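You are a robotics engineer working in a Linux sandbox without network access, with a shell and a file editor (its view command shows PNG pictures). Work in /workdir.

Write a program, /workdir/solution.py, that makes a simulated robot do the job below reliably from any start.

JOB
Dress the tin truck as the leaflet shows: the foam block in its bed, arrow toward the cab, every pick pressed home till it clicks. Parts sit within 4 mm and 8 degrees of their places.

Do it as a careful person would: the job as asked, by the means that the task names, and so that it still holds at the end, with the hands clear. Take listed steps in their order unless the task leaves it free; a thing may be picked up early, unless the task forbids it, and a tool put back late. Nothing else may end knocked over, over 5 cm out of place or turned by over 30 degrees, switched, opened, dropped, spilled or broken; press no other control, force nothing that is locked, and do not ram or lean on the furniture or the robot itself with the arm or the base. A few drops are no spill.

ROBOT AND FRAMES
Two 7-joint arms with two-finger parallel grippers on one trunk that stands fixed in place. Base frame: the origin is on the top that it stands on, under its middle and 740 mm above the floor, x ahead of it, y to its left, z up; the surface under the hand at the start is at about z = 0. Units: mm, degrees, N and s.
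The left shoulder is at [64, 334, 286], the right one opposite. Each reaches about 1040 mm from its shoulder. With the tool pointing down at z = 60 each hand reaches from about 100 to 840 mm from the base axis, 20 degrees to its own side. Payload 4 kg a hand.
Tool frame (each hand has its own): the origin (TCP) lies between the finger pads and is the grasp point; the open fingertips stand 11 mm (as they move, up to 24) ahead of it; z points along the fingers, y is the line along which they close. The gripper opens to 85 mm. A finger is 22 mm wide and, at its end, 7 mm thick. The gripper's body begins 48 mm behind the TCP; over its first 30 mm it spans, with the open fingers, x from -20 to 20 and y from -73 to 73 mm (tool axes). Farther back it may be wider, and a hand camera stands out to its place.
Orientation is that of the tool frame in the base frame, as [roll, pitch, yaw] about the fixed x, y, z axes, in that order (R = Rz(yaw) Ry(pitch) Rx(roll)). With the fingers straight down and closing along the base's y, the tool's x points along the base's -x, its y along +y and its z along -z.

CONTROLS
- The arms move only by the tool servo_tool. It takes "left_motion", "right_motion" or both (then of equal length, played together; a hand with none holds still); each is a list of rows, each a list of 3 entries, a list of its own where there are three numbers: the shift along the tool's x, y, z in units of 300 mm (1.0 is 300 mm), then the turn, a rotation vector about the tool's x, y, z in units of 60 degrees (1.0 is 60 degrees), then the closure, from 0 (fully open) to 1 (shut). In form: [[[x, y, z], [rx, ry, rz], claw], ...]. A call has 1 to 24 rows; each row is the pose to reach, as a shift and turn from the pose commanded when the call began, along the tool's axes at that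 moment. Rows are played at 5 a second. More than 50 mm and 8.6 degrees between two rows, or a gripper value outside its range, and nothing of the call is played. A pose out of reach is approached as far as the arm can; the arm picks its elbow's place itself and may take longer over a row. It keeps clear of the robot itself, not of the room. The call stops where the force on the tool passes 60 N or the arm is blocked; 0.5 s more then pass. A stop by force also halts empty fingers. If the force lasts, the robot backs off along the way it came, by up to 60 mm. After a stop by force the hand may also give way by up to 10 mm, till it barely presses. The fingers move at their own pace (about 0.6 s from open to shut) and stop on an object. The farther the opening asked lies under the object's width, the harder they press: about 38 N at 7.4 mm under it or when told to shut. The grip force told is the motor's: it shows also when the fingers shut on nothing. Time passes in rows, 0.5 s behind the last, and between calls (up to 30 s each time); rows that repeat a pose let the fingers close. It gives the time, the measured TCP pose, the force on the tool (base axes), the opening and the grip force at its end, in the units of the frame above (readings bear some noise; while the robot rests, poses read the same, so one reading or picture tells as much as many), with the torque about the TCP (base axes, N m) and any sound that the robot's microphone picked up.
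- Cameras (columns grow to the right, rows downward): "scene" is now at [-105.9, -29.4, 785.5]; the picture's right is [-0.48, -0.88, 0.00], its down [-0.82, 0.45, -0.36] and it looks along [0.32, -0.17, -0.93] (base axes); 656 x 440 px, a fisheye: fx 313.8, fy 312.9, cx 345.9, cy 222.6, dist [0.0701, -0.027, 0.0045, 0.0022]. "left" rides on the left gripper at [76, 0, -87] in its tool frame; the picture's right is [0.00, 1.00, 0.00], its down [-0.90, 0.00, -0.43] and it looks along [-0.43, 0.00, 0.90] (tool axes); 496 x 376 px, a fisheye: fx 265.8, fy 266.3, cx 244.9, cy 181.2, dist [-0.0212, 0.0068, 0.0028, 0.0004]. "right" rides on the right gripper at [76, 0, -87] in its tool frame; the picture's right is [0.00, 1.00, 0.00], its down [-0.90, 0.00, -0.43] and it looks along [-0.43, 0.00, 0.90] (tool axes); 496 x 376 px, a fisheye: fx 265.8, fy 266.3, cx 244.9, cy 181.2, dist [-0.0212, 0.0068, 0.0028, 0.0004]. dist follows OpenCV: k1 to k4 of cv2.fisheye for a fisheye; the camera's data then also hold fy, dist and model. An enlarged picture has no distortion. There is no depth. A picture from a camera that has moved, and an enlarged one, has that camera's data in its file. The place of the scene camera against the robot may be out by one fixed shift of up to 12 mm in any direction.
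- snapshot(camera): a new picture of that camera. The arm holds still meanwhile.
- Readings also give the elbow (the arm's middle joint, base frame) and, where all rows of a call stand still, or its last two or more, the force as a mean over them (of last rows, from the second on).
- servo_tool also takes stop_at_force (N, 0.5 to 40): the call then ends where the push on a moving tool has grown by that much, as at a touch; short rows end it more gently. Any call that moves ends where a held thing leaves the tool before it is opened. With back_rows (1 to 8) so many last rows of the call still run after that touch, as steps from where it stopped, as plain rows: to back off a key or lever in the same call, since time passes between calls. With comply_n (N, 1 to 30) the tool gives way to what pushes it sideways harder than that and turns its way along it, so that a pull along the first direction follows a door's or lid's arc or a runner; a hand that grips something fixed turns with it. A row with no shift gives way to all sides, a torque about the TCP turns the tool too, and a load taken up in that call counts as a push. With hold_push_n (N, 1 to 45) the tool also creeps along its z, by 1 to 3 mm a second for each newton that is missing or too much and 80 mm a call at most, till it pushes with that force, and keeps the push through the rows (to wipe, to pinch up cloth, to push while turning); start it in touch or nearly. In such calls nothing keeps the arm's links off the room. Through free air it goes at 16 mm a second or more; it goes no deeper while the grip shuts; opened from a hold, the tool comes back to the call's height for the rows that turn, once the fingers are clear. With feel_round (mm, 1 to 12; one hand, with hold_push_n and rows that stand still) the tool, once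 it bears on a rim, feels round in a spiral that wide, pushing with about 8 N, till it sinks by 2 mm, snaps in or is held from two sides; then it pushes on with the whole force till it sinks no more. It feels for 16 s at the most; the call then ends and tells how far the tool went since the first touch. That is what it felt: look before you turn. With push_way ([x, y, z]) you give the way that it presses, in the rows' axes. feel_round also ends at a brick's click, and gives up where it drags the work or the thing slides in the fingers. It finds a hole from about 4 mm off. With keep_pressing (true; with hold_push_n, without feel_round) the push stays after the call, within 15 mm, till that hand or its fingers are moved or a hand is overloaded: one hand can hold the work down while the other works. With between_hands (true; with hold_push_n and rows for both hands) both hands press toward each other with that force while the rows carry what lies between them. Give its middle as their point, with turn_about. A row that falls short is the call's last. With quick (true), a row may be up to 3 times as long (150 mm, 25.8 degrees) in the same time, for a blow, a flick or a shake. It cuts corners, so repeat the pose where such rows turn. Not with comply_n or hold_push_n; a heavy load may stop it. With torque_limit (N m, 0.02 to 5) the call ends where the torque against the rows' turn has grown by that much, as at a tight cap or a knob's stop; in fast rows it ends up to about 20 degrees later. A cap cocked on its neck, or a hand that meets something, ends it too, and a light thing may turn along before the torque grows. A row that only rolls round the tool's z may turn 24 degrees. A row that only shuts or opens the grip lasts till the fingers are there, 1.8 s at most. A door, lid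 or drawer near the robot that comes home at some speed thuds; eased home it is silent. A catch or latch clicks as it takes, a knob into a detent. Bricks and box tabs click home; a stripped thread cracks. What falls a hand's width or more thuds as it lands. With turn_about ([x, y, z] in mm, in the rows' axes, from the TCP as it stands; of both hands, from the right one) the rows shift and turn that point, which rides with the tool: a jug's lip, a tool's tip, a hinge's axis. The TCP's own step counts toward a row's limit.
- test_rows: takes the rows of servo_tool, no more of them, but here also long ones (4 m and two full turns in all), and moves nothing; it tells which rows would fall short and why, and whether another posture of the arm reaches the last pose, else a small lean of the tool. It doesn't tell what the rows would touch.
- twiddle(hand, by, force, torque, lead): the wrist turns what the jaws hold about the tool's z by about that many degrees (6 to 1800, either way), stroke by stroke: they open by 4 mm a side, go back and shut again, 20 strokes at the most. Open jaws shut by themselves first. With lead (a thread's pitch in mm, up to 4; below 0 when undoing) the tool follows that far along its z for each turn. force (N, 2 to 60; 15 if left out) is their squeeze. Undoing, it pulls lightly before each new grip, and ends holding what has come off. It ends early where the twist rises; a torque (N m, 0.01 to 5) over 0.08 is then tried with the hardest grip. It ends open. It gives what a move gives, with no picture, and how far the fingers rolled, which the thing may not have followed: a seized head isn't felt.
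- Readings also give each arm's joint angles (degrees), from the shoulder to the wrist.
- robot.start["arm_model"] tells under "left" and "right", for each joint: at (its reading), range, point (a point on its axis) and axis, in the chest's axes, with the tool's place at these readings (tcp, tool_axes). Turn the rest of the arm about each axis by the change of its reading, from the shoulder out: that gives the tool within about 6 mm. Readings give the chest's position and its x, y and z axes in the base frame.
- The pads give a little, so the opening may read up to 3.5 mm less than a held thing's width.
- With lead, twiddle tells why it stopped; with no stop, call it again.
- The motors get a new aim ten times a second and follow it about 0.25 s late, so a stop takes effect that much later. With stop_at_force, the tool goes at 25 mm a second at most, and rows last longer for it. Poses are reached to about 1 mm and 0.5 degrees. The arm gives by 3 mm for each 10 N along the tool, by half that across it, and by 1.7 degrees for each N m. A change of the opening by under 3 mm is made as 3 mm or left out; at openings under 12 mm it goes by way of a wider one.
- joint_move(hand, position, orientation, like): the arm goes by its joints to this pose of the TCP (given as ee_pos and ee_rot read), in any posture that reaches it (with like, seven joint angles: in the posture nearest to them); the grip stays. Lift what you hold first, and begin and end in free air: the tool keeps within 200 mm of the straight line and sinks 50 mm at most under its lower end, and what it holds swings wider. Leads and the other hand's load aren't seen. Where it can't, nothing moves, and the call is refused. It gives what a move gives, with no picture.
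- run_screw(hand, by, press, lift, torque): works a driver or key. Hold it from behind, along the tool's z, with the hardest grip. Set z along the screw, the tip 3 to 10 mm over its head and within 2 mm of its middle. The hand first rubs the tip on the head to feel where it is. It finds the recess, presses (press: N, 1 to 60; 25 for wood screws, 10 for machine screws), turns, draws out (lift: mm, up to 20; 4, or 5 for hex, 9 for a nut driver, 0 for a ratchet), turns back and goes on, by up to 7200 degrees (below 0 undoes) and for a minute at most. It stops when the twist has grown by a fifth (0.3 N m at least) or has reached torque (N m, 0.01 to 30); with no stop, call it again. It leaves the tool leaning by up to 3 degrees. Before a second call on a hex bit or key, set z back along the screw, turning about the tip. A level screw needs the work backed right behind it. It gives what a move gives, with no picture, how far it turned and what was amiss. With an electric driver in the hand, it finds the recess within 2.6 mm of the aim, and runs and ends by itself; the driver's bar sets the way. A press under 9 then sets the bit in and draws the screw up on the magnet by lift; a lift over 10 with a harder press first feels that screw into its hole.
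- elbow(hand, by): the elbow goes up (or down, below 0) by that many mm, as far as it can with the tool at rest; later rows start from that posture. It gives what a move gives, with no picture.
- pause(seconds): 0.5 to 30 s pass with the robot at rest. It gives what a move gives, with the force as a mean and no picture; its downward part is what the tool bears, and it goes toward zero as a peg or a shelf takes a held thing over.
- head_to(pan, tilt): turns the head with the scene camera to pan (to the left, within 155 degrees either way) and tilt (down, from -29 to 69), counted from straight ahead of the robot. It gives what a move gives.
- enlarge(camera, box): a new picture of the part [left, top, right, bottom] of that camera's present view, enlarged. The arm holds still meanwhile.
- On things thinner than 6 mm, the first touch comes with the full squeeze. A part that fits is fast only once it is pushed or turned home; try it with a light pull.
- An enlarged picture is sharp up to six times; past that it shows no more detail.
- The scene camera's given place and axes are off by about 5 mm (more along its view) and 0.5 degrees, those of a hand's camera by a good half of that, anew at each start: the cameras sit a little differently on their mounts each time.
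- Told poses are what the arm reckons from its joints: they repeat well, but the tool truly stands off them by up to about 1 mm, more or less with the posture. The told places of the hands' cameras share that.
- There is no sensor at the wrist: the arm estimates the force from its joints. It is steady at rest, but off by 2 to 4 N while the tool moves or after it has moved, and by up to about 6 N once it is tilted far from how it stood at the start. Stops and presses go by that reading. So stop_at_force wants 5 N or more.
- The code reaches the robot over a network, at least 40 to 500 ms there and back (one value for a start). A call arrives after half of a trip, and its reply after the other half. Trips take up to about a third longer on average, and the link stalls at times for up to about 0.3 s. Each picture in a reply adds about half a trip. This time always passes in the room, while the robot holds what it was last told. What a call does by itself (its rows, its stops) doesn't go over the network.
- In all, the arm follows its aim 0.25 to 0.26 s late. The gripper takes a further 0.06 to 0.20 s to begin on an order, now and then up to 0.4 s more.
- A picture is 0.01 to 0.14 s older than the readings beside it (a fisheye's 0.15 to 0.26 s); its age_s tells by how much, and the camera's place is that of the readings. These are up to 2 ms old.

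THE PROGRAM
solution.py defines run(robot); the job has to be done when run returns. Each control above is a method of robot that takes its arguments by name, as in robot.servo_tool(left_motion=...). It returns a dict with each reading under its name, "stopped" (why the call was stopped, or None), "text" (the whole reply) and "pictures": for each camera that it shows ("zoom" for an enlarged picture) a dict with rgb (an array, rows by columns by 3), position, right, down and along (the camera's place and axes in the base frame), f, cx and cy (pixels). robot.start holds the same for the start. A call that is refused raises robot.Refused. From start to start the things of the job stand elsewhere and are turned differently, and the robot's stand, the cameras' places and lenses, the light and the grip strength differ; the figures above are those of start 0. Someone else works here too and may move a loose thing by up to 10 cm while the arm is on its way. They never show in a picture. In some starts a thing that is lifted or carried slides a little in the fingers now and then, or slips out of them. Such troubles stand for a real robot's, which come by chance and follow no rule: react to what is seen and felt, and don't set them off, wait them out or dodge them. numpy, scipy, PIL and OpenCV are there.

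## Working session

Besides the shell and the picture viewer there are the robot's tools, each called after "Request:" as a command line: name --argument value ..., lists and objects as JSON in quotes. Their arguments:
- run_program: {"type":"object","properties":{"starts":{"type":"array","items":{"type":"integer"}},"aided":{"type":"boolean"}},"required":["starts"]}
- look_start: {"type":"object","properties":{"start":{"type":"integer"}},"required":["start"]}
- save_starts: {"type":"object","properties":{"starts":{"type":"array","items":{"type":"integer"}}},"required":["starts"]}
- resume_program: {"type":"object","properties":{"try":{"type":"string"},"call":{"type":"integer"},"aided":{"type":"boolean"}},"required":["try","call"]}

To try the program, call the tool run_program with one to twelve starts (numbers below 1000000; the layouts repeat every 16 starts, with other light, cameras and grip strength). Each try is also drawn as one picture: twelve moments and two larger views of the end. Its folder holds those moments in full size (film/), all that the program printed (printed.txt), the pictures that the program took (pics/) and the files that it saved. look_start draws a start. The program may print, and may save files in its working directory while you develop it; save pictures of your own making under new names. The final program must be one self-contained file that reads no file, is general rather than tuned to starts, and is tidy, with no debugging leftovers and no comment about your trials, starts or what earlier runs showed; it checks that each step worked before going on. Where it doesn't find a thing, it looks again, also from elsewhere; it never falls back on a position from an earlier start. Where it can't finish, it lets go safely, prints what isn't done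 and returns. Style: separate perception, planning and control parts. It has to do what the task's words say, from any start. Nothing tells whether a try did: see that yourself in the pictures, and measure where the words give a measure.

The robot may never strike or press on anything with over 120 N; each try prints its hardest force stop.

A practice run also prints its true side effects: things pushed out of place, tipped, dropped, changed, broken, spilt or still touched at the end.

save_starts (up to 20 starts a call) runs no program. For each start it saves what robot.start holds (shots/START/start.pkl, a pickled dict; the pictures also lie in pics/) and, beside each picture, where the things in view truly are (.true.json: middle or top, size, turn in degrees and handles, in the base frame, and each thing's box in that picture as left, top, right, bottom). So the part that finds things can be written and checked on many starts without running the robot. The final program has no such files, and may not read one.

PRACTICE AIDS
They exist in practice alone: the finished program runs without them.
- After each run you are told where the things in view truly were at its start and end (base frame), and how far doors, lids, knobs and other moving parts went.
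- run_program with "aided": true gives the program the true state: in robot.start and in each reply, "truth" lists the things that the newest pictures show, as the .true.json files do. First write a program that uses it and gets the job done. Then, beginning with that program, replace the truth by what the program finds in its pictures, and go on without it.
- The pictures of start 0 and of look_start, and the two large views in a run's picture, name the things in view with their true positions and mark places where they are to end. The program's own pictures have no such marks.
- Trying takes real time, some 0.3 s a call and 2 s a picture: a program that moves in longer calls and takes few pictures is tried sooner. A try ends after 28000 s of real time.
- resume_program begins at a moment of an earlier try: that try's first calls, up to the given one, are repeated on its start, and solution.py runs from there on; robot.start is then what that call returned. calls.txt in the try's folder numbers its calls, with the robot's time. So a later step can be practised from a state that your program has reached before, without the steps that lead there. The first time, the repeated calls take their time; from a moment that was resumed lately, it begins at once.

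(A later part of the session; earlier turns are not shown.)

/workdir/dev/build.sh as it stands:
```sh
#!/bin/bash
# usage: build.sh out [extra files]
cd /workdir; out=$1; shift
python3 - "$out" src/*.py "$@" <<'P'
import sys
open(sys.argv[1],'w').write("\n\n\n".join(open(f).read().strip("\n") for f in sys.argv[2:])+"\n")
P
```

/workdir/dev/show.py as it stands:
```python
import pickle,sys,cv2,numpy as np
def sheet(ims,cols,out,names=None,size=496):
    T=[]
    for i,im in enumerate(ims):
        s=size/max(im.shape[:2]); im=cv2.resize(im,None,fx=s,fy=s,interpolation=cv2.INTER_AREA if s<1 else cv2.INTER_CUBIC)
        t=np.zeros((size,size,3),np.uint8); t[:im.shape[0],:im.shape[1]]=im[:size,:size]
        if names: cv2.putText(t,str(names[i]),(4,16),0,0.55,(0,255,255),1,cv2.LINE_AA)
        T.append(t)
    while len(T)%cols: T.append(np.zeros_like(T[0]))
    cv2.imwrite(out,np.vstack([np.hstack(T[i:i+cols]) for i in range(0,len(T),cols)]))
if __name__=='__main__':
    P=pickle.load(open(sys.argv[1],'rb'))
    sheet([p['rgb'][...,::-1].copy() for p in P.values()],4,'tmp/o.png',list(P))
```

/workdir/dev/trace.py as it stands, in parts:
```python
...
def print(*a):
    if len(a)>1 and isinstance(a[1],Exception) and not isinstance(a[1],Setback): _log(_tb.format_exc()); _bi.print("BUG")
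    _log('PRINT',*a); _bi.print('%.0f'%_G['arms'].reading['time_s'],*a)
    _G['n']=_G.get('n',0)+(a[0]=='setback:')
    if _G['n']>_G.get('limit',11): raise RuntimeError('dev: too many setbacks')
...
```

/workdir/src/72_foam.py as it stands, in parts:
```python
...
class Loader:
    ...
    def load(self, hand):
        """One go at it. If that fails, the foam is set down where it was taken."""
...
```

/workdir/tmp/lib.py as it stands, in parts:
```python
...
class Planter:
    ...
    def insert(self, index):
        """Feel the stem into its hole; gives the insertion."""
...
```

Request:
run_program --starts '[16,17,18,19,20,21,22,23]' --aided true

```text
start 16: the program ran to its end; ended at 206 s after 104 calls; force stops 0; side effects: none; picture: runs/034_start16/film.png
truly, at the start (base frame, mm): bare tin truck middle [345.0, -143.0, 124.0], turned 90.0 degrees; floral foam block middle [522.0, -605.0, 56.0], turned 48.0 degrees; orange blossom pick middle [290.0, -412.0, 23.0], turned 167.0 degrees; orange blossom pick middle [502.0, 217.0, 23.0], turned -72.0 degrees; purple blossom pick middle [542.0, -373.0, 23.0], turned -157.0 degrees; purple blossom pick middle [594.0, -12.0, 23.0], turned 119.0 degrees; yellow blossom pick middle [467.0, -428.0, 23.0], turned -90.0 degrees; short red leaf pick middle [392.0, -406.0, 6.0], turned -165.0 degrees; short red leaf pick middle [438.0, 98.0, 6.0], turned 136.0 degrees; tall green leaf pick middle [192.0, -519.0, 6.0], turned -160.0 degrees; tall green leaf pick middle [611.0, -435.0, 6.0], turned -166.0 degrees; pink pumpkin pick middle [208.0, -698.0, 27.0], turned -115.0 degrees; cream pumpkin pick middle [591.0, 67.0, 26.0], turned -93.0 degrees; black sign pick middle [266.0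, -591.0, 69.0], turned 98.0 degrees; bare truck rear wheels middle [345.0, -285.0, 40.0], turned to -0.0 degrees (shut 0.0, open 360.0); bare truck front wheels middle [345.0, -10.0, 40.0], turned to -0.0 degrees (shut 0.0, open 360.0)
truly, at the end (base frame, mm): bare tin truck middle [345.0, -143.0, 124.0], turned 90.0 degrees; floral foam block middle [345.0, -274.0, 102.0], turned 90.0 degrees; orange blossom pick middle [290.0, -412.0, 23.0], turned 167.0 degrees; orange blossom pick middle [502.0, 217.0, 23.0], turned -72.0 degrees; purple blossom pick middle [542.0, -373.0, 23.0], turned -157.0 degrees; purple blossom pick middle [594.0, -12.0, 23.0], turned 119.0 degrees; yellow blossom pick middle [467.0, -428.0, 23.0], turned -90.0 degrees; short red leaf pick middle [392.0, -406.0, 6.0], turned -165.0 degrees; short red leaf pick middle [438.0, 98.0, 6.0], turned 136.0 degrees; tall green leaf pick middle [192.0, -519.0, 6.0], turned -160.0 degrees; tall green leaf pick middle [611.0, -435.0, 6.0], turned -166.0 degrees; pink pumpkin pick middle [208.0, -698.0, 27.0], turned -115.0 degrees; cream pumpkin pick middle [591.0, 67.0, 26.0], turned -93.0 degrees; black sign pick middle [266.0, -591.0, 69.0], turned 98.0 degrees; bare truck rear wheels middle [345.0, -285.0, 40.0], turned to 0.0 degrees (shut 0.0, open 360.0); bare truck front wheels middle [345.0, -10.0, 40.0], turned to 0.0 degrees (shut 0.0, open 360.0)
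truly, parts that move: bare truck rear wheels turns from 0 (shut) to 360 (open) degrees: -0 at the start, -0 to -0 on the way, 0 at the end; bare truck front wheels turns from 0 (shut) to 360 (open) degrees: -0 at the start, -0 to -0 on the way, 0 at the end
drop lift
158 setback: the foam has slipped
loaded True
home 0 t 206 cpu 63 mem 374 pics 40

start 17: the program ran to its end; ended at 176 s after 89 calls; force stops 0; side effects: none; picture: runs/034_start17/film.png
truly, at the start (base frame, mm): bare tin truck middle [245.0, -143.0, 124.0], turned 90.0 degrees; floral foam block middle [458.0, -562.0, 56.0], turned 73.0 degrees; orange blossom pick middle [488.0, -116.0, 23.0], turned -79.0 degrees; orange blossom pick middle [503.0, 16.0, 23.0], turned 145.0 degrees; purple blossom pick middle [339.0, -616.0, 23.0], turned 21.0 degrees; purple blossom pick middle [502.0, -353.0, 23.0], turned 61.0 degrees; yellow blossom pick middle [392.0, -356.0, 23.0], turned -5.0 degrees; short red leaf pick middle [119.0, -557.0, 6.0], turned -161.0 degrees; short red leaf pick middle [402.0, 256.0, 6.0], turned -36.0 degrees; tall green leaf pick middle [213.0, -531.0, 43.0], turned -134.0 degrees; tall green leaf pick middle [148.0, -634.0, 6.0], turned 179.0 degrees; pink pumpkin pick middle [134.0, -487.0, 28.0], turned -9.0 degrees; cream pumpkin pick middle [392.0, 161.0, 26.0], turned 49.0 degrees; black sign pick middle [197.0, -550.0, 69.0], turned 90.0 degrees; square pick rack middle [235.0, -550.0, 17.0], turned 90.0 degrees; truck leaflet middle [-67.0, -643.0, 133.0], turned 92.0 degrees
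truly, at the end (base frame, mm): bare tin truck middle [245.0, -143.0, 124.0], turned 90.0 degrees; floral foam block middle [244.0, -272.0, 102.0], turned 90.0 degrees; orange blossom pick middle [488.0, -116.0, 23.0], turned -79.0 degrees; orange blossom pick middle [503.0, 16.0, 23.0], turned 145.0 degrees; purple blossom pick middle [339.0, -616.0, 23.0], turned 21.0 degrees; purple blossom pick middle [502.0, -353.0, 23.0], turned 61.0 degrees; yellow blossom pick middle [392.0, -356.0, 23.0], turned -5.0 degrees; short red leaf pick middle [119.0, -557.0, 6.0], turned -161.0 degrees; short red leaf pick middle [402.0, 256.0, 6.0], turned -36.0 degrees; tall green leaf pick middle [213.0, -531.0, 43.0], turned -134.0 degrees; tall green leaf pick middle [148.0, -634.0, 6.0], turned 179.0 degrees; pink pumpkin pick middle [134.0, -487.0, 28.0], turned -9.0 degrees; cream pumpkin pick middle [392.0, 161.0, 26.0], turned 49.0 degrees; black sign pick middle [197.0, -550.0, 69.0], turned 90.0 degrees; bare truck rear wheels middle [245.0, -285.0, 40.0], turned to -0.3 degrees (shut 0.0, open 360.0); bare truck front wheels middle [245.0, -10.0, 40.0], turned to -0.3 degrees (shut 0.0, open 360.0)
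truly, parts that move: bare truck front wheels turns from 0 (shut) to 360 (open) degrees: -0 at the start, -0.3 to -0 on the way, -0.3 at the end; bare truck rear wheels turns from 0 (shut) to 360 (open) degrees: -0 at the start, -0.3 to -0 on the way, -0.3 at the end
drop rim
151 setback: the foam has slipped
loaded True
home 0 t 176 cpu 65 mem 353 pics 38

start 18: the program ran to its end; ended at 308 s after 158 calls; force stops 0; side effects: none; picture: runs/034_start18/film.png
truly, at the start (base frame, mm): bare tin truck middle [295.0, -143.0, 124.0], turned 90.0 degrees; floral foam block middle [476.0, -478.0, 56.0], turned -93.0 degrees; orange blossom pick middle [491.0, -356.0, 16.0], turned -69.0 degrees; orange blossom pick middle [498.0, 234.0, 23.0], turned 160.0 degrees; purple blossom pick middle [462.0, -629.0, 23.0], turned 49.0 degrees; purple blossom pick middle [528.0, -230.0, 23.0], turned -63.0 degrees; yellow blossom pick middle [529.0, -92.0, 23.0], turned 59.0 degrees; short red leaf pick middle [314.0, -408.0, 6.0], turned 97.0 degrees; short red leaf pick middle [307.0, 195.0, 6.0], turned 117.0 degrees; tall green leaf pick middle [243.0, -659.0, 6.0], turned -103.0 degrees; tall green leaf pick middle [249.0, -429.0, 6.0], turned 91.0 degrees; pink pumpkin pick middle [161.0, -493.0, 27.0], turned 77.0 degrees; cream pumpkin pick middle [544.0, 35.0, 26.0], turned -180.0 degrees; black sign pick middle [255.0, -549.0, 69.0], turned 88.0 degrees; bare truck rear wheels middle [295.0, -285.0, 40.0], turned to 0.0 degrees (shut 0.0, open 360.0); bare truck front wheels middle [295.0, -10.0, 40.0], turned to 0.0 degrees (shut 0.0, open 360.0)
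truly, at the end (base frame, mm): bare tin truck middle [295.0, -148.0, 124.0], turned 90.0 degrees; floral foam block middle [293.0, -277.0, 102.0], turned 90.0 degrees; orange blossom pick middle [491.0, -356.0, 16.0], turned -69.0 degrees; orange blossom pick middle [498.0, 234.0, 23.0], turned 160.0 degrees; purple blossom pick middle [462.0, -629.0, 23.0], turned 49.0 degrees; purple blossom pick middle [528.0, -230.0, 23.0], turned -63.0 degrees; yellow blossom pick middle [529.0, -92.0, 23.0], turned 59.0 degrees; short red leaf pick middle [314.0, -408.0, 6.0], turned 97.0 degrees; short red leaf pick middle [307.0, 195.0, 6.0], turned 117.0 degrees; tall green leaf pick middle [243.0, -659.0, 6.0], turned -103.0 degrees; tall green leaf pick middle [249.0, -429.0, 6.0], turned 91.0 degrees; pink pumpkin pick middle [161.0, -493.0, 27.0], turned 77.0 degrees; cream pumpkin pick middle [544.0, 35.0, 26.0], turned -180.0 degrees; black sign pick middle [255.0, -549.0, 69.0], turned 88.0 degrees; bare truck rear wheels middle [295.0, -291.0, 40.0], turned to -8.1 degrees (shut 0.0, open 360.0); bare truck front wheels middle [295.0, -16.0, 40.0], turned to -8.1 degrees (shut 0.0, open 360.0)
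truly, parts that move: bare truck rear wheels turns from 0 (shut) to 360 (open) degrees: 0 at the start, -30.8 to 0.1 on the way, -8.1 at the end; bare truck front wheels turns from 0 (shut) to 360 (open) degrees: 0 at the start, -8.1 to 0 on the way, -8.1 at the end
drop rim
165 setback: the foam has slipped
215 setback: the foam does not sit right in the bed
261 setback: the foam does not sit right in the bed
307 setback: the foam does not sit right in the bed
loaded False
home 0 t 307 cpu 72 mem 357 pics 51

start 19: the program ran to its end; ended at 397 s after 188 calls; force stops 0; side effects: none; picture: runs/034_start19/film.png
truly, at the start (base frame, mm): bare tin truck middle [245.0, -143.0, 124.0], turned 90.0 degrees; floral foam block middle [454.0, -539.0, 56.0], turned -112.0 degrees; orange blossom pick middle [408.0, -316.0, 34.0], turned 11.0 degrees; orange blossom pick middle [481.0, 26.0, 23.0], turned -99.0 degrees; purple blossom pick middle [119.0, -694.0, 23.0], turned 133.0 degrees; purple blossom pick middle [226.0, 145.0, 23.0], turned -23.0 degrees; yellow blossom pick middle [471.0, -262.0, 32.0], turned -130.0 degrees; short red leaf pick middle [120.0, -568.0, 6.0], turned -44.0 degrees; short red leaf pick middle [500.0, -129.0, 6.0], turned -18.0 degrees; tall green leaf pick middle [385.0, -387.0, 6.0], turned -127.0 degrees; tall green leaf pick middle [281.0, -380.0, 6.0], turned -149.0 degrees; pink pumpkin pick middle [122.0, -485.0, 27.0], turned 137.0 degrees; cream pumpkin pick middle [501.0, -320.0, 26.0], turned -133.0 degrees; black sign pick middle [197.0, -550.0, 69.0], turned 90.0 degrees; square pick rack middle [235.0, -550.0, 17.0], turned 90.0 degrees; long pick rack middle [410.0, -100.0, 17.0],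 turned 90.0 degrees
truly, at the end (base frame, mm): bare tin truck middle [245.0, -147.0, 124.0], turned 90.0 degrees; floral foam block middle [243.0, -276.0, 102.0], turned 90.0 degrees; orange blossom pick middle [408.0, -316.0, 34.0], turned 11.0 degrees; orange blossom pick middle [481.0, 26.0, 23.0], turned -99.0 degrees; purple blossom pick middle [119.0, -694.0, 23.0], turned 133.0 degrees; purple blossom pick middle [226.0, 145.0, 23.0], turned -23.0 degrees; yellow blossom pick middle [471.0, -262.0, 32.0], turned -130.0 degrees; short red leaf pick middle [120.0, -568.0, 6.0], turned -44.0 degrees; short red leaf pick middle [500.0, -129.0, 6.0], turned -18.0 degrees; tall green leaf pick middle [385.0, -387.0, 6.0], turned -127.0 degrees; tall green leaf pick middle [281.0, -380.0, 6.0], turned -149.0 degrees; pink pumpkin pick middle [122.0, -485.0, 27.0], turned 137.0 degrees; cream pumpkin pick middle [501.0, -320.0, 26.0], turned -133.0 degrees; black sign pick middle [197.0, -550.0, 69.0], turned 90.0 degrees; bare truck front wheels middle [245.0, -15.0, 40.0], turned to -6.4 degrees (shut 0.0, open 360.0); long pick rack middle [410.0, -100.0, 17.0], turned 90.0 degrees
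truly, parts that move: bare truck front wheels turns from 0 (shut) to 360 (open) degrees: -0 at the start, -22.8 to -0 on the way, -6.4 at the end; bare truck rear wheels turns from 0 (shut) to 360 (open) degrees: -0 at the start, -22.9 to -0 on the way, -6.5 at the end
drop rim
245 setback: the foam has slipped
294 setback: the foam does not sit right in the bed
330 setback: the foam does not sit right in the bed
397 setback: the foam does not sit right in the bed
loaded False
home 0 t 397 cpu 95 mem 376 pics 61

start 20: the program ran to its end; ended at 188 s after 91 calls; force stops 0; side effects: none; picture: runs/034_start20/film.png
truly, at the start (base frame, mm): bare tin truck middle [295.0, -143.0, 124.0], turned 90.0 degrees; floral foam block middle [426.0, -489.0, 56.0], turned 85.0 degrees; orange blossom pick middle [543.0, -27.0, 23.0], turned -84.0 degrees; orange blossom pick middle [560.0, -129.0, 23.0], turned -139.0 degrees; purple blossom pick middle [150.0, -561.0, 23.0], turned -118.0 degrees; purple blossom pick middle [317.0, 153.0, 23.0], turned 80.0 degrees; yellow blossom pick middle [555.0, -254.0, 23.0], turned 42.0 degrees; short red leaf pick middle [416.0, -656.0, 6.0], turned 28.0 degrees; short red leaf pick middle [471.0, 179.0, 6.0], turned -83.0 degrees; tall green leaf pick middle [206.0, -686.0, 6.0], turned -96.0 degrees; tall green leaf pick middle [431.0, -329.0, 6.0], turned 88.0 degrees; pink pumpkin pick middle [258.0, -721.0, 27.0], turned 101.0 degrees; cream pumpkin pick middle [551.0, -391.0, 26.0], turned 122.0 degrees; black sign pick middle [247.0, -550.0, 69.0], turned 90.0 degrees; long pick rack middle [460.0, -100.0, 17.0], turned 90.0 degrees; bare truck front wheels middle [295.0, -10.0, 40.0],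 turned to -0.0 degrees (shut 0.0, open 360.0)
truly, at the end (base frame, mm): bare tin truck middle [295.0, -142.0, 124.0], turned 90.0 degrees; floral foam block middle [296.0, -274.0, 102.0], turned 90.0 degrees; orange blossom pick middle [543.0, -27.0, 23.0], turned -84.0 degrees; orange blossom pick middle [560.0, -129.0, 23.0], turned -139.0 degrees; purple blossom pick middle [150.0, -561.0, 23.0], turned -118.0 degrees; purple blossom pick middle [317.0, 153.0, 23.0], turned 80.0 degrees; yellow blossom pick middle [555.0, -254.0, 23.0], turned 42.0 degrees; short red leaf pick middle [416.0, -656.0, 6.0], turned 28.0 degrees; short red leaf pick middle [471.0, 179.0, 6.0], turned -83.0 degrees; tall green leaf pick middle [206.0, -686.0, 6.0], turned -96.0 degrees; tall green leaf pick middle [431.0, -329.0, 6.0], turned 88.0 degrees; pink pumpkin pick middle [258.0, -721.0, 27.0], turned 101.0 degrees; cream pumpkin pick middle [551.0, -391.0, 26.0], turned 122.0 degrees; black sign pick middle [247.0, -550.0, 69.0], turned 90.0 degrees; bare truck rear wheels middle [295.0, -285.0, 40.0], turned to 0.4 degrees (shut 0.0, open 360.0); bare truck front wheels middle [295.0, -10.0, 40.0], turned to 0.4 degrees (shut 0.0, open 360.0)
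truly, parts that move: bare truck front wheels turns from 0 (shut) to 360 (open) degrees: -0 at the start, -0 to 0.4 on the way, 0.4 at the end; bare truck rear wheels turns from 0 (shut) to 360 (open) degrees: -0 at the start, -0 to 0.4 on the way, 0.4 at the end
drop lift
147 setback: the foam has slipped
loaded True
home 0 t 188 cpu 60 mem 358 pics 34

start 21: the program ran to its end; ended at 194 s after 105 calls; force stops 0; side effects: none; picture: runs/034_start21/film.png
truly, at the start (base frame, mm): bare tin truck middle [247.0, -160.0, 124.0], turned 90.0 degrees; floral foam block middle [508.0, -574.0, 56.0], turned -4.0 degrees; orange blossom pick middle [380.0, -394.0, 23.0], turned -2.0 degrees; orange blossom pick middle [579.0, -113.0, 23.0], turned 62.0 degrees; purple blossom pick middle [544.0, -359.0, 23.0], turned -171.0 degrees; purple blossom pick middle [481.0, 239.0, 23.0], turned -41.0 degrees; yellow blossom pick middle [567.0, -224.0, 23.0], turned 115.0 degrees; short red leaf pick middle [245.0, -755.0, 6.0], turned -52.0 degrees; short red leaf pick middle [329.0, 122.0, 6.0], turned 101.0 degrees; tall green leaf pick middle [210.0, -535.0, 6.0], turned 164.0 degrees; tall green leaf pick middle [595.0, -426.0, 5.0], turned 58.0 degrees; pink pumpkin pick middle [372.0, -550.0, 51.0], turned 90.0 degrees; cream pumpkin pick middle [597.0, 59.0, 26.0], turned -5.0 degrees; black sign pick middle [297.0, -550.0, 69.0], turned 90.0 degrees; square pick rack middle [335.0, -550.0, 17.0], turned 90.0 degrees; long pick rack middle [510.0, -100.0, 17.0], turned 90.0 degrees
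truly, at the end (base frame, mm): bare tin truck middle [247.0, -160.0, 124.0], turned 90.0 degrees; floral foam block middle [247.0, -290.0, 102.0], turned 91.0 degrees; orange blossom pick middle [380.0, -394.0, 23.0], turned -2.0 degrees; orange blossom pick middle [579.0, -113.0, 23.0], turned 62.0 degrees; purple blossom pick middle [544.0, -359.0, 23.0], turned -171.0 degrees; purple blossom pick middle [481.0, 239.0, 23.0], turned -41.0 degrees; yellow blossom pick middle [567.0, -224.0, 23.0], turned 115.0 degrees; short red leaf pick middle [245.0, -755.0, 6.0], turned -52.0 degrees; short red leaf pick middle [329.0, 122.0, 6.0], turned 101.0 degrees; tall green leaf pick middle [210.0, -535.0, 6.0], turned 164.0 degrees; tall green leaf pick middle [595.0, -426.0, 5.0], turned 58.0 degrees; pink pumpkin pick middle [372.0, -550.0, 51.0], turned 90.0 degrees; cream pumpkin pick middle [597.0, 59.0, 26.0], turned -5.0 degrees; black sign pick middle [297.0, -550.0, 69.0], turned 90.0 degrees; bare truck rear wheels middle [248.0, -302.0, 40.0], turned to 0.3 degrees (shut 0.0, open 360.0); bare truck front wheels middle [246.0, -27.0, 40.0], turned to 0.3 degrees (shut 0.0, open 360.0)
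truly, parts that move: bare truck rear wheels turns from 0 (shut) to 360 (open) degrees: -0 at the start, -0 to 0.3 on the way, 0.3 at the end; bare truck front wheels turns from 0 (shut) to 360 (open) degrees: -0 at the start, -0 to 0.3 on the way, 0.3 at the end
drop lift
141 setback: the foam has slipped
loaded True
home 0 t 194 cpu 66 mem 359 pics 40

start 22: the program ran to its end; ended at 345 s after 212 calls; force stops 0; side effects: none; picture: runs/034_start22/film.png
truly, at the start (base frame, mm): bare tin truck middle [345.0, -102.0, 124.0], turned 91.0 degrees; floral foam block middle [529.0, -515.0, 56.0], turned -67.0 degrees; orange blossom pick middle [509.0, -359.0, 23.0], turned -70.0 degrees; orange blossom pick middle [584.0, -104.0, 23.0], turned 88.0 degrees; purple blossom pick middle [221.0, -550.0, 23.0], turned 179.0 degrees; purple blossom pick middle [586.0, -248.0, 23.0], turned 56.0 degrees; yellow blossom pick middle [492.0, -202.0, 41.0], turned 89.0 degrees; short red leaf pick middle [239.0, -676.0, 6.0], turned 34.0 degrees; short red leaf pick middle [520.0, 241.0, 6.0], turned -39.0 degrees; tall green leaf pick middle [404.0, -643.0, 6.0], turned -14.0 degrees; tall green leaf pick middle [245.0, -423.0, 6.0], turned -48.0 degrees; pink pumpkin pick middle [380.0, -366.0, 27.0], turned -171.0 degrees; cream pumpkin pick middle [607.0, 1.0, 26.0], turned 132.0 degrees; black sign pick middle [308.0, -511.0, 69.0], turned 91.0 degrees; truck leaflet middle [38.0, -626.0, 133.0], turned 90.0 degrees; bare truck front wheels middle [342.0, 30.0, 40.0], turned to -0.0 degrees (shut 0.0, open 360.0)
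truly, at the end (base frame, mm): bare tin truck middle [345.0, -102.0, 124.0], turned 91.0 degrees; floral foam block middle [506.0, -440.0, 70.0], turned -33.0 degrees; orange blossom pick middle [509.0, -359.0, 23.0], turned -70.0 degrees; orange blossom pick middle [584.0, -104.0, 23.0], turned 88.0 degrees; purple blossom pick middle [221.0, -550.0, 23.0], turned 179.0 degrees; purple blossom pick middle [586.0, -248.0, 23.0], turned 56.0 degrees; yellow blossom pick middle [492.0, -202.0, 41.0], turned 89.0 degrees; short red leaf pick middle [239.0, -676.0, 6.0], turned 34.0 degrees; short red leaf pick middle [520.0, 241.0, 6.0], turned -39.0 degrees; tall green leaf pick middle [404.0, -643.0, 6.0], turned -14.0 degrees; tall green leaf pick middle [245.0, -423.0, 6.0], turned -48.0 degrees; pink pumpkin pick middle [380.0, -366.0, 27.0], turned -171.0 degrees; cream pumpkin pick middle [607.0, 1.0, 26.0], turned 132.0 degrees; black sign pick middle [308.0, -511.0, 69.0], turned 91.0 degrees; bare truck rear wheels middle [349.0, -245.0, 40.0], turned to -0.0 degrees (shut 0.0, open 360.0); bare truck front wheels middle [342.0, 30.0, 40.0], turned to -0.0 degrees (shut 0.0, open 360.0)
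truly, parts that move: bare truck front wheels turns from 0 (shut) to 360 (open) degrees: -0 at the start, -0 to -0 on the way, -0 at the end; bare truck rear wheels turns from 0 (shut) to 360 (open) degrees: -0 at the start, -0 to -0 on the way, -0 at the end
drop half
168 setback: the foam has slipped
228 setback: the foam's holes are not in sight
283 setback: the foam's holes are not in sight
344 setback: the foam's holes are not in sight
loaded False
home 0 t 344 cpu 71 mem 363 pics 110

start 23: the program ran to its end; ended at 231 s after 112 calls; force stops 0; side effects: none; picture: runs/034_start23/film.png
truly, at the start (base frame, mm): bare tin truck middle [245.0, -143.0, 124.0], turned 90.0 degrees; floral foam block middle [447.0, -495.0, 56.0], turned 93.0 degrees; orange blossom pick middle [406.0, -263.0, 41.0], turned 92.0 degrees; orange blossom pick middle [495.0, -181.0, 23.0], turned 32.0 degrees; purple blossom pick middle [338.0, -891.0, 33.0], turned 155.0 degrees; purple blossom pick middle [486.0, 17.0, 23.0], turned 11.0 degrees; yellow blossom pick middle [278.0, -402.0, 23.0], turned 95.0 degrees; short red leaf pick middle [396.0, -343.0, 6.0], turned 46.0 degrees; short red leaf pick middle [415.0, 152.0, 6.0], turned 66.0 degrees; tall green leaf pick middle [382.0, -676.0, 6.0], turned -5.0 degrees; tall green leaf pick middle [487.0, -305.0, 6.0], turned -158.0 degrees; pink pumpkin pick middle [150.0, -715.0, 27.0], turned -89.0 degrees; cream pumpkin pick middle [451.0, -104.0, 24.0], turned 50.0 degrees; black sign pick middle [197.0, -550.0, 69.0], turned 90.0 degrees; square pick rack middle [235.0, -550.0, 17.0], turned 90.0 degrees; long pick rack middle [400.0, -76.0, 17.0], turned 92.0 degrees
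truly, at the end (base frame, mm): bare tin truck middle [245.0, -142.0, 124.0], turned 90.0 degrees; floral foam block middle [246.0, -273.0, 102.0], turned 89.0 degrees; orange blossom pick middle [406.0, -263.0, 41.0], turned 92.0 degrees; orange blossom pick middle [495.0, -181.0, 23.0], turned 32.0 degrees; purple blossom pick middle [338.0, -891.0, 33.0], turned 155.0 degrees; purple blossom pick middle [486.0, 17.0, 23.0], turned 11.0 degrees; yellow blossom pick middle [278.0, -402.0, 23.0], turned 95.0 degrees; short red leaf pick middle [401.0, -328.0, 6.0], turned 53.0 degrees; short red leaf pick middle [415.0, 152.0, 6.0], turned 66.0 degrees; tall green leaf pick middle [382.0, -676.0, 6.0], turned -5.0 degrees; tall green leaf pick middle [487.0, -305.0, 6.0], turned -158.0 degrees; pink pumpkin pick middle [150.0, -715.0, 27.0], turned -89.0 degrees; cream pumpkin pick middle [451.0, -104.0, 24.0], turned 50.0 degrees; black sign pick middle [197.0, -550.0, 69.0], turned 90.0 degrees; bare truck rear wheels middle [245.0, -285.0, 40.0], turned to 0.2 degrees (shut 0.0, open 360.0); bare truck front wheels middle [245.0, -10.0, 40.0], turned to 0.2 degrees (shut 0.0, open 360.0)
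truly, parts that move: bare truck rear wheels turns from 0 (shut) to 360 (open) degrees: -0 at the start, -0 to 0.2 on the way, 0.2 at the end; bare truck front wheels turns from 0 (shut) to 360 (open) degrees: -0 at the start, -0 to 0.2 on the way, 0.2 at the end
drop half
173 setback: the foam has slipped
loaded True
home 0 t 230 cpu 66 mem 342 pics 41
```

```bash
cd /workdir; for s in 18 19; do echo == $s; grep -n "" runs/034_start$s/log.txt | sed -n '/load_foam/,$p' | cut -c1-170 | head -90; done
```

```text
== 18
18:  88.5 #50 p23 load_foam
19:  88.5 #50 p23  look_at_bed right
20: 125.2 #55 p25   = fit_truck ([[ 293.9 -142.4    0. ] z[  0   0 100] x[  0 100   0]],0.13) 
21: 125.2 #55 p25  look_at_foam (right)
22: 128.4 #57 p26  = look_at_foam () 
23: 128.4 #57 p26  take right
24: 130.8 #58 p26     . r [ 504.4 -426.9  235. ] F [ 1.4 -1.4 -0.3] gap 62.5 0.1  
25: 134.1 #60 p27   = foam_in_view [[ 476.  -476.3   -0. ] z[  0   0 100] x[  -4 -100    0]] 
26: 137.9 #62 p27     . r [ 476.6 -476.7  113. ] F [-0.5 -1.8  0.6] gap 62.0 0.0  
27: 140.1 #63 p27     . r [ 476.5 -476.4  113.8] F [-0.1 -1.5  4.2] gap 25.2 12.4  
28: 141.8 #64 p27  = take [[  0.1   0.4 113. ] z[   0    0 -100] x[100   0   0]] 
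29: 157.7 #72 p27    . r [ 294.9 -276.7  246.9] F [ 0.4 -0.6  1.8] gap 62.8 0.1  
30: 160.8 #73 p27    . r [ 294.9 -276.7  246.9] F [ 0.4 -0.5  1.7] gap 22.8 0.0  
31: 160.8 #73 p27  lower right [[  0.1   0.4 113. ] z[   0    0 -100] x[100   0   0]]
32: 162.0 #74 p27   measure_grip right [[  0.1   0.4 113. ] z[   0    0 -100] x[100   0   0]]
33: 162.0 #74 p27   !! measure_grip the foam has slipped
34: 162.0 #74 p27  !! lower the foam has slipped
35: 163.5 #75 p27    . r [ 294.6 -298.4  264. ] F [-1.1  1.5 -0.4] gap 62.8 0.0  
36: 164.9 #76 p27 !! load_foam the foam has slipped
37: 164.9 #76 p27 PRINT setback: the foam has slipped
38: 164.9 #76 p27 load_foam
39: 164.9 #76 p27  look_at_bed right
40: 171.3 #80 p29   = fit_truck ([[ 287. -143.    0.] z[  0   0 100] x[  0 100   0]],0.09) 
41: 171.3 #80 p29  look_at_foam (right)
42: 183.7 #90 p35  = look_at_foam () 
43: 183.7 #90 p35  take right
44: 187.8 #91 p35   joint_move right [  0.  -0.  -8. 114.  -2.  70. 103.] [  7.  -1.  -2. 114.  -2.  70. 103.] None None
45: 190.1 #93 p36   = foam_in_view [[ 296.8 -273.4   46.4] z[  0   0 100] x[  1 100   0]] 
46: 193.9 #95 p36     . r [ 296.2 -273.4  157.8] F [-0.3  1.1  0.9] gap 62.8 0.1  
47: 196.1 #96 p36     . r [ 296.7 -273.3  159.3] F [-1.4  1.5  2.3] gap 24.8 13.1  
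48: 197.8 #97 p36  = take [[  0.2   0.4 111.4] z[   0    0 -100] x[100   0   0]] 
49: 197.8 #97 p36  lower right [[  0.2   0.4 111.4] z[   0    0 -100] x[100   0   0]]
50: 199.4 #98 p36   measure_grip right [[  0.2   0.4 111.4] z[   0    0 -100] x[100   0   0]]
51: 199.4 #99 p37    = foam_in_view [[ 286.  -299.4  149.5] z[  0   0 100] x[  0 100   0]] 
52: 199.4 #99 p37   = measure_grip [[  0.3  -0.  113.6] z[   0    0 -100] x[100  -1   0]] 
53: 204.4 #101 p37     . r [ 286.9 -274.   225.6] F [-1.1  1.4 -1.4] gap 24.8 12.7  
54: 207.8 #102 p37     . r [ 286.5 -273.9  167.6] F [ 0.8 -0.2 -0.3] gap 24.8 13.6  
55: 210.0 #103 p37     . r [ 287.3 -273.7  159.3] F [-0.3  1.   0.3] gap 25.2 13.3 stopped in row 6 (right hand): FORCE 
56: 211.5 #104 p37    . r [ 287.3 -273.7  159.3] F [-0.1  0.9 -0.5] gap 62.8 0.0  
57: 212.8 #105 p37  look_at_foam (right)
58: 215.1 #107 p38  = look_at_foam () 
59: 215.1 #107 p38 !! load_foam the foam does not sit right in the bed
60: 215.1 #107 p38 PRINT setback: the foam does not sit right in the bed
61: 215.1 #107 p38 load_foam
62: 215.1 #107 p38  look_at_bed right
63: 228.2 #113 p40   = fit_truck ([[ 282.3 -145.3    0. ] z[  0   0 100] x[ -2 100   0]],0.07) 
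64: 228.2 #113 p40  look_at_foam (right)
65: 230.8 #115 p41  = look_at_foam () 
66: 230.8 #115 p41  take right
67: 236.8 #118 p42   = foam_in_view [[ 294.  -274.3   46.4] z[  0   0 100] x[  0 100   0]] 
68: 240.6 #120 p42     . r [ 293.7 -273.8  159. ] F [-2.6 -0.2  0.3] gap 62.8 0.2  
69: 242.1 #121 p42     . r [ 294.1 -273.1  160.2] F [-3.1 -0.3  3.7] gap 27.2 13.4  
70: 243.8 #122 p42  = take [[  0.6   0.2 112.6] z[   0    0 -100] x[100  -1   0]] 
71: 243.8 #122 p42  lower right [[  0.6   0.2 112.6] z[   0    0 -100] x[100  -1   0]]
72: 245.4 #123 p42   measure_grip right [[  0.6   0.2 112.6] z[   0    0 -100] x[100  -1   0]]
73: 245.4 #124 p43    = foam_in_view [[ 284.3 -302.1  150. ] z[  0   0 100] x[ -1 100   0]] 
74: 245.4 #124 p43   = measure_grip [[  1.1   0.2 114.1] z[   0    0 -100] x[100  -1   0]] 
75: 250.5 #126 p43     . r [ 284.2 -275.7  225.9] F [-0.5 -0.7 -0.8] gap 25.2 12.4  
76: 253.8 #127 p43     . r [ 284.  -275.   168.3] F [ 0.9  0.4 -0.3] gap 25.2 12.6  
77: 256.1 #128 p43     . r [ 284.4 -275.1  160.3] F [0.2 1.1 1.9] gap 25.2 13.1 stopped in row 7 (right hand): FORCE 
78: 257.6 #129 p43    . r [ 284.4 -275.1  160.2] F [0.4 1.2 1.4] gap 62.5 0.2  
79: 259.0 #130 p43  look_at_foam (right)
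80: 260.9 #132 p44  = look_at_foam () 
81: 260.9 #132 p44 !! load_foam the foam does not sit right in the bed
82: 260.9 #132 p44 PRINT setback: the foam does not sit right in the bed
83: 260.9 #132 p44 load_foam
84: 260.9 #132 p44  look_at_bed right
85: 270.9 #137 p46   = fit_truck ([[ 284.8 -146.9    0. ] z[  0   0 100] x[  1 100   0]],0.08) 
86: 270.9 #137 p46  look_at_foam (right)
87: 273.2 #139 p47  = look_at_foam () 
88: 273.2 #139 p47  take right
89: 279.1 #142 p48   = foam_in_view [[ 294.1 -277.    46.4] z[  0   0 100] x[  0 100   0]] 
90: 283.1 #144 p48     . r [ 294.1 -277.1  157.6] F [ 0.6  0.5 -1.3] gap 62.5 0.0  
91: 285.1 #145 p48     . r [ 294.6 -276.8  159.7] F [0.7 0.1 3.2] gap 25.2 12.8  
92: 286.9 #146 p48  = take [[ -0.   -0.1 111.2] z[   0    0 -100] x[100   0   0]] 
93: 286.9 #146 p48  lower right [[ -0.   -0.1 111.2] z[   0    0 -100] x[100   0   0]]
94: 288.4 #147 p48   measure_grip right [[ -0.   -0.1 111.2] z[   0    0 -100] x[100   0   0]]
95: 288.4 #148 p49    = foam_in_view [[ 284.4 -302.8  149. ] z[  0   0 100] x[  0 100   0]] 
96: 288.4 #148 p49   = measure_grip [[ -0.2   0.  113.2] z[   0    0 -100] x[100   0   0]] 
97: 293.5 #150 p49     . r [ 284.  -278.4  225.4] F [-0.2  1.6 -0.7] gap 25.2 12.0  
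98: 296.9 #151 p49     . r [ 283.3 -277.6  166.9] F [-0.7  0.1  0.2] gap 25.2 12.1  
99: 299.1 #152 p49     . r [ 284.3 -277.7  159.7] F [-1.6  1.5  0.1] gap 25.2 12.5 stopped in row 6 (right hand): FORCE 
100: 300.6 #153 p49    . r [ 284.4 -277.7  159.6] F [-1.2  1.5 -0.3] gap 61.5 0.0  
101: 301.9 #154 p49  look_at_foam (right)
102: 307.4 #157 p50  = look_at_foam () 
103: 307.4 #157 p50 !! load_foam the foam does not sit right in the bed
104: 307.4 #157 p50 PRINT setback: the foam does not sit right in the bed
== 19
43: 190.9 #74 p33 load_foam
44: 190.9 #74 p33  look_at_bed right
45: 201.8 #80 p35   = fit_truck ([[ 244.5 -142.8    0. ] z[  0   0 100] x[  0 100   0]],0.14) 
46: 201.8 #80 p35  look_at_foam (right)
47: 205.4 #82 p36  = look_at_foam () 
48: 205.4 #82 p36  take right
49: 207.6 #83 p36     . r [ 454.9 -595.2  234. ] F [-1.   0.2  1.8] gap 62.0 0.0  
50: 209.4 #85 p37   = foam_in_view [[ 455.1 -537.8   -0.1] z[ -1   0 100] x[-38 -93   0]] 
51: 213.2 #87 p37     . r [ 453.7 -537.6  111.9] F [-0.1 -1.2  1.3] gap 62.0 0.0  
52: 215.3 #88 p37     . r [ 454.2 -538.2  113.6] F [ 0.6 -1.6  2.7] gap 24.8 14.0  
53: 217.0 #89 p37  = take [[  0.1  -0.5 112. ] z[-21  -1 -98] x[-98   0  21]] 
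54: 238.1 #97 p37    . r [ 245.4 -276.6  246. ] F [0.5 0.3 2.3] gap 62.5 0.1  
55: 241.3 #98 p37    . r [ 245.4 -276.6  245.9] F [0.4 0.4 2.3] gap 22.5 0.1  
56: 241.3 #98 p37  lower right [[  0.1  -0.5 112. ] z[-21  -1 -98] x[-98   0  21]]
57: 242.5 #99 p37   measure_grip right [[  0.1  -0.5 112. ] z[-21  -1 -98] x[-98   0  21]]
58: 242.5 #99 p37   !! measure_grip the foam has slipped
59: 242.5 #99 p37  !! lower the foam has slipped
60: 244.1 #100 p37    . r [ 245.1 -299.   263.2] F [ 0.4 -1.4  1.6] gap 62.5 0.0  
61: 245.4 #101 p37 !! load_foam the foam has slipped
62: 245.4 #101 p37 PRINT setback: the foam has slipped
63: 245.4 #101 p37 load_foam
64: 245.4 #101 p37  look_at_bed right
65: 251.1 #106 p39   = fit_truck ([[ 236.6 -143.5    0. ] z[  0   0 100] x[  0 100   0]],0.08) 
66: 251.1 #106 p39  look_at_foam (right)
67: 266.9 #117 p45  = look_at_foam () 
68: 266.9 #117 p45  take right
69: 270.0 #119 p46   = foam_in_view [[ 245.1 -272.5   45.8] z[  1   0 100] x[  1 100   0]] 
70: 273.9 #121 p46     . r [ 245.1 -272.7  157.3] F [ 0.1 -0.6  1.9] gap 62.5 0.1  
71: 276.0 #122 p46     . r [ 246.2 -272.1  158.6] F [-0.5 -0.4  5.2] gap 25.2 12.8  
72: 277.8 #123 p46  = take [[ -0.3   0.8 111.5] z[-20   1 -98] x[-98   0  20]] 
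73: 277.8 #123 p46  lower right [[ -0.3   0.8 111.5] z[-20   1 -98] x[-98   0  20]]
74: 279.3 #124 p46   measure_grip right [[ -0.3   0.8 111.5] z[-20   1 -98] x[-98   0  20]]
75: 279.3 #125 p47    = foam_in_view [[ 235.3 -299.2  149.9] z[  0  -1 100] x[  0 100   1]] 
76: 279.3 #125 p47   = measure_grip [[ -0.5   0.4 113. ] z[-20   0 -98] x[-98   0  20]] 
77: 284.4 #127 p47     . r [ 236.1 -275.2  224.9] F [-0.7 -1.3  1. ] gap 25.2 12.5  
78: 287.7 #128 p47     . r [ 235.2 -275.6  166.8] F [ 0.7 -1.   1.8] gap 25.2 12.7  
79: 289.6 #129 p47     . r [ 237.1 -273.2  158.5] F [ 2.4 -1.3  6.4] gap 25.2 12.0  
80: 291.5 #130 p47    . r [ 237.1 -273.2  158.5] F [ 1.2 -1.1  1.3] gap 62.0 0.0  
81: 292.8 #131 p47  look_at_foam (right)
82: 294.4 #133 p48  = look_at_foam () 
83: 294.4 #133 p48 !! load_foam the foam does not sit right in the bed
84: 294.4 #133 p48 PRINT setback: the foam does not sit right in the bed
85: 294.4 #133 p48 load_foam
86: 294.4 #133 p48  look_at_bed right
87: 299.9 #137 p50   = fit_truck ([[ 233.  -143.3    0. ] z[  0   0 100] x[ -1 100   0]],0.08) 
88: 299.9 #137 p50  look_at_foam (right)
89: 302.4 #138 p50   joint_move right [  -6.   -3.   -7.  101.   -6.   92. -149.] [   1.   -3.   -0.  101.   -6.   92. -150.] None None
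90: 302.4 #139 p51  = look_at_foam () 
91: 302.4 #139 p51  take right
92: 306.0 #141 p52   = foam_in_view [[ 243.1 -273.    45.9] z[  1   0 100] x[  0 100   0]] 
93: 309.9 #143 p52     . r [ 243.9 -272.7  157.6] F [-0.2  0.2  0.8] gap 62.0 0.0  
94: 311.2 #144 p52     . r [ 244.  -272.6  158.5] F [ 0.1 -0.4  3.1] gap 25.5 15.6  
95: 312.9 #145 p52  = take [[  0.3   0.  111.7] z[-21   0 -98] x[-98  -1  21]] 
96: 312.9 #145 p52  lower right [[  0.3   0.  111.7] z[-21   0 -98] x[-98  -1  21]]
97: 314.5 #146 p52   measure_grip right [[  0.3   0.  111.7] z[-21   0 -98] x[-98  -1  21]]
98: 314.5 #147 p53    = foam_in_view [[ 234.8 -299.7  150. ] z[  0   0 100] x[ -1 100   0]] 
99: 314.5 #147 p53   = measure_grip [[  0.6   0.5 112.6] z[-21   0 -98] x[-98   0  21]] 
100: 319.5 #149 p53     . r [ 233.2 -273.7  224.8] F [ 0.5 -0.2  1.1] gap 25.2 11.8  
101: 322.8 #150 p53     . r [ 233.5 -272.9  166.3] F [ 0.5 -1.4  1.1] gap 25.2 11.8  
102: 324.9 #151 p53     . r [ 233.8 -273.6  158.5] F [-0.1 -0.2  2.3] gap 25.2 12.1 stopped in row 6 (right hand): FORCE 
103: 326.4 #152 p53    . r [ 233.8 -273.6  158.5] F [ 0.1 -0.4  1.7] gap 62.0 0.0  
104: 327.7 #153 p53  look_at_foam (right)
105: 329.8 #155 p54  = look_at_foam () 
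106: 329.8 #155 p54 !! load_foam the foam does not sit right in the bed
107: 329.8 #155 p54 PRINT setback: the foam does not sit right in the bed
108: 329.8 #155 p54 load_foam
109: 329.8 #155 p54  look_at_bed right
110: 350.6 #164 p56   = fit_truck ([[ 233.3 -145.6    0. ] z[  0   0 100] x[ -1 100   0]],0.09) 
111: 350.6 #164 p56  look_at_foam (right)
112: 353.2 #166 p57  = look_at_foam () 
113: 353.2 #166 p57  take right
114: 372.5 #173 p58   = foam_in_view [[ 242.8 -274.2   45.7] z[  1   0 100] x[  0 100   0]] 
115: 376.3 #175 p58     . r [ 244.  -274.1  157.3] F [ 0.3 -0.9  2.7] gap 62.0 0.1  
116: 378.0 #176 p58     . r [ 244.1 -273.9  158.4] F [ 0.5 -0.4  4.5] gap 25.2 12.7  
117: 379.8 #177 p58  = take [[ -0.   -0.3 111.6] z[-21   0 -98] x[-98   0  21]] 
118: 379.8 #177 p58  lower right [[ -0.   -0.3 111.6] z[-21   0 -98] x[-98   0  21]]
119: 381.3 #178 p58   measure_grip right [[ -0.   -0.3 111.6] z[-21   0 -98] x[-98   0  21]]
120: 381.3 #179 p59    = foam_in_view [[ 235.  -301.8  150.2] z[  0   0 100] x[ -1 100   0]] 
121: 381.3 #179 p59   = measure_grip [[  0.2   0.7 112.9] z[-21   0 -98] x[-98   0  21]] 
122: 386.4 #181 p59     . r [ 233.7 -276.   224.8] F [-0.1 -1.   0.8] gap 25.2 12.3  
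123: 389.7 #182 p59     . r [ 233.5 -276.8  167.3] F [-0.5  0.3  0.4] gap 25.2 12.3  
124: 391.9 #183 p59     . r [ 233.1 -276.3  158.6] F [-1.7 -0.5  1.5] gap 25.2 12.4 stopped in row 7 (right hand): FORCE 
125: 393.5 #184 p59    . r [ 233.  -276.4  158.6] F [-1.8 -0.8  1.6] gap 62.0 0.0  
126: 394.8 #185 p59  look_at_foam (right)
127: 396.9 #187 p60  = look_at_foam () 
128: 396.9 #187 p60 !! load_foam the foam does not sit right in the bed
129: 396.9 #187 p60 PRINT setback: the foam does not sit right in the bed
```

```bash
cd /workdir; grep -n "" runs/034_start22/log.txt | sed -n '/load_foam/,$p' | cut -c1-170 | head -30; cat dev/tr.py | head -60; python - <<'EOF'
import sys; sys.path.insert(0,'dev')
import pickle
t=pickle.load(open('runs/034_start22/t.pkl','rb'))
print([ (x['name'],x['centre'],x['yaw'],x['tilt']) for x in t['pics'][-1]['truth'] if 'foam' in x['name']])
EOF
```

```text
14: 110.9 #48 p24 load_foam
15: 110.9 #48 p24  look_at_bed right
16: 129.7 #56 p26   = fit_truck ([[ 345.1 -103.8    0. ] z[  0   0 100] x[ -3 100   0]],0.10) 
17: 129.7 #56 p26  look_at_foam (right)
18: 133.7 #58 p27  = look_at_foam () 
19: 133.7 #58 p27  take right
20: 136.2 #59 p27     . r [ 542.  -458.2  236.2] F [-0.4  0.8 -2.5] gap 62.6 0.1  
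21: 140.9 #62 p28   = foam_in_view [[ 527.6 -513.4    1.1] z[  0   0 100] x[ 38 -92   0]] 
22: 145.2 #64 p28     . r [ 527.4 -513.1  113.5] F [-0.8  1.   0.1] gap 61.9 0.1  
23: 146.8 #65 p28     . r [ 528.2 -513.2  115.3] F [-0.8  0.1  3.2] gap 26.9 13.4  
24: 148.6 #66 p28  = take [[ -0.4   0.  112.4] z[   0    0 -100] x[100   0   0]] 
25: 153.9 #69 p28    . r [ 483.4 -449.7  188.3] F [-0.3  0.1 -0.9] gap 61.9 0.0  
26: 157.2 #70 p28    . r [ 483.4 -449.7  188.2] F [-0.2  0.  -0.8] gap 22.1 0.2  
27: 157.2 #70 p28  lower right [[ -0.4   0.  112.4] z[   0    0 -100] x[100   0   0]]
28: 162.9 #72 p28   joint_move right [  1.   2.  -9. 106.   2.  65.  58.] [ 10.   2.  -0. 106.   2.  65.  58.] None None
29: 164.9 #73 p28   joint_move right [  2.   2. -11. 113.   0.  65.  78.] [ 14.   2.  -0. 114.   0.  65.  78.] None None
30: 164.9 #73 p28   measure_grip right [[ -0.4   0.  112.4] z[   0    0 -100] x[100   0   0]]
31: 164.9 #73 p28   !! measure_grip the foam has slipped
32: 164.9 #73 p28  !! lower the foam has slipped
33: 166.5 #74 p28    . r [ 349. -260.  263.] F [-0.1  0.7 -1.1] gap 61.9 0.0  
34: 167.9 #75 p28 !! load_foam the foam has slipped
35: 167.9 #75 p28 PRINT setback: the foam has slipped
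36: 167.9 #75 p28 load_foam
37: 167.9 #75 p28  look_at_bed right
38: 175.9 #80 p30   = fit_truck ([[ 345.  -104.6    0. ] z[  0   0 100] x[ -2 100   0]],0.10) 
39: 175.9 #80 p30  look_at_foam (right)
40: 201.4 #99 p41   joint_move right [-10.   4.  10.  85.  -5.  81.  21.] [-20.   4.  -0.  85.  -4.  80.  20.] None None
41: 220.6 #113 p50   joint_move right [   8.   -2.   10.  113.   12.   52. -126.] [  -2.   -2.   -0.  112.   12.   52. -125.] None None
42: 228.3 #120 p55  !! look_at_foam the foam's holes are not in sight
43: 228.3 #120 p55 !! load_foam the foam's holes are not in sight
import sys,pickle,glob,json,os,numpy as np,cv2,subprocess
sys.path[:0]=['/workdir/tmp','/workdir/dev']
if not os.environ.get('NOBUILD'): subprocess.run(['/workdir/dev/build.sh','/workdir/tmp/lib.py'])
from lib import *
import lib
from show import sheet
np.set_printoptions(precision=1,suppress=True,linewidth=200)
class Run:
    def __init__(s,n,run=None):
        s.dir=sorted(glob.glob(f'/workdir/runs/{run or "*"}_start{n}'))[-1]; D=pickle.load(open(s.dir+'/t.pkl','rb')); s.meta,s.states,s.moves=D['pics'],D['states'],D.get('moves')
        s.files=sorted(f for f in glob.glob(s.dir+'/pics/*.png') if not os.path.basename(f).startswith('000'))[-len(s.meta):] if not os.path.exists(s.dir+'/x') else None
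        s.files=sorted((f for f in glob.glob(s.dir+'/pics/*.png') if not os.path.basename(f).startswith('000')),key=lambda f:int(os.path.basename(f).split('_')[0]))
    def pic(s,i,final=True):
        m=s.meta[i]; p=Picture.__new__(Picture); p.rgb=cv2.imread(s.files[i])[...,::-1].copy()
        last=[q for q in s.meta if q['hand']==m['hand']][-1] if final else m
        p.camera=Camera(m['hand'],last['mount'],last['grey']); p.robot_balls=m['balls'].astype(float); p.told,p.focal,p.middle,p.lens=m['told'],m['focal'],m['middle'],m['lens']; p.size=np.array(p.rgb.shape[1::-1]); p.truth=m['truth']; p.tools=m['tools']; return p
    def state(s,call=None,pic=None,at=None):
        c=[S for S in s.states if (call is None or S['call']<=call) and (pic is None or S['pic']<=pic) and (at is None or S['at']==at)]; return c[-1]
def scene_of(S):
    s=Scene(); s.table,s.frames,s.loaded=S['table'],dict(S['frames']),S['loaded']; s.loose=[Pick(SEARCH_ORDER[k],*r) for k,*r in S['loose']]; s.home={i:LEAFLET[i][0] for i in S['home']}; return s
COL=dict(grey=(90,90,90),tin=(230,230,230),cream=(150,230,255),wood=(40,70,120),orange=(0,140,255),yellow=(0,255,255),red=(0,0,255),pink=(200,150,255),purple=(180,0,180),stem=(0,130,0),foam=(200,255,0))
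def paint(p): return (sum(p.map(c)[...,None]*np.array(v) for c,v in COL.items())*(1-p.map('black'))[...,None]).astype('u1')
def bgr(p): return p.rgb[...,::-1].copy()
def dots(im,p,pts,col=(0,255,255),r=1.3):
    for u in p.project(np.reshape(pts,(-1,3))):
        if np.abs(u).max()<3000: cv2.circle(im,tuple((u*16).round().astype(int).tolist()),int(r*16),col,-1,cv2.LINE_AA,4)
    return im
def outline(im,p,kind,frame,W=None,col=(255,255,0)):
    pts=kind.outline.contour(frame,p.eye)[0]; v=in_view(kind,frame,p,W or World()); dots(im,p,pts[v],col); dots(im,p,pts[~v],(255,0,255),1); return im
def line(im,p,a,b,col=(0,0,255)):
    u=p.project(np.linspace(a,b,12))
    if np.abs(u).max()<5000: cv2.polylines(im,[(u*16).round().astype(np.int32)],False,col,1,cv2.LINE_AA,4)
def boxes(im,p,F,B,col=(0,0,255)):
    for b in B:
        c=grid(b[:2],b[2:4],b[4:])
        for i in range(8):
            for k in (1,2,4):
                if not i&k: line(im,p,place(F,c[i]),place(F,c[i|k]),col)
    return im
def truth(p,name): return [t for t in p.truth if name in t['name']]
def held_of(S,p):
    h,k,g=S['held']; g=Grip(**g); return h,SEARCH_ORDER[k],g,p.tools[h]@inverse(g.tool)
def remeasure(R,i):
    """refit the in-hand measurement whose two pictures end at index i"""
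    S=[S for S in R.states if S['at']=='measure' and S['pic']==i-1][-1]; P=[R.pic(i-1),R.pic(i)]; h,kind,g,F=held_of(S,P[0]); sc=scene_of(S)
    handle=P[0].tools[h]@shift((fingertip(g.width)-g.bite)*Z)
    return P,kind,F,handle,sc
def remeasure(R,i):
    """the in-hand measurement whose two pictures end at index i"""
    S=[S for S in R.states if S['at']=='measure' and S['pic']==i-1][-1]; P=[R.pic(i-1),R.pic(i)]; h,kind,g,F=held_of(S,P[0]); sc=scene_of(S); T=P[0].tools[h]
    handle=frame_along(F[:3,2],place(T,g.middle),np.cross(T[:3,1],F[:3,2]))
    return P,kind,F,handle,sc,g
def terr(p,pic):
    tt=[t for t in pic.truth if p.kind.name in t['name']]
    L={CREAM:77,PINK:82}.get(p.kind,p.kind.top+p.kind.foot); mid=place(p.frame,(L/2-p.kind.foot)*Z)
    t=min(tt,key=lambda t:np.linalg.norm(t['centre']-mid)); return mid-t['centre'],t
[('floral foam block', [506.0, -440.0, 70.0], -33.0, 21)]
```

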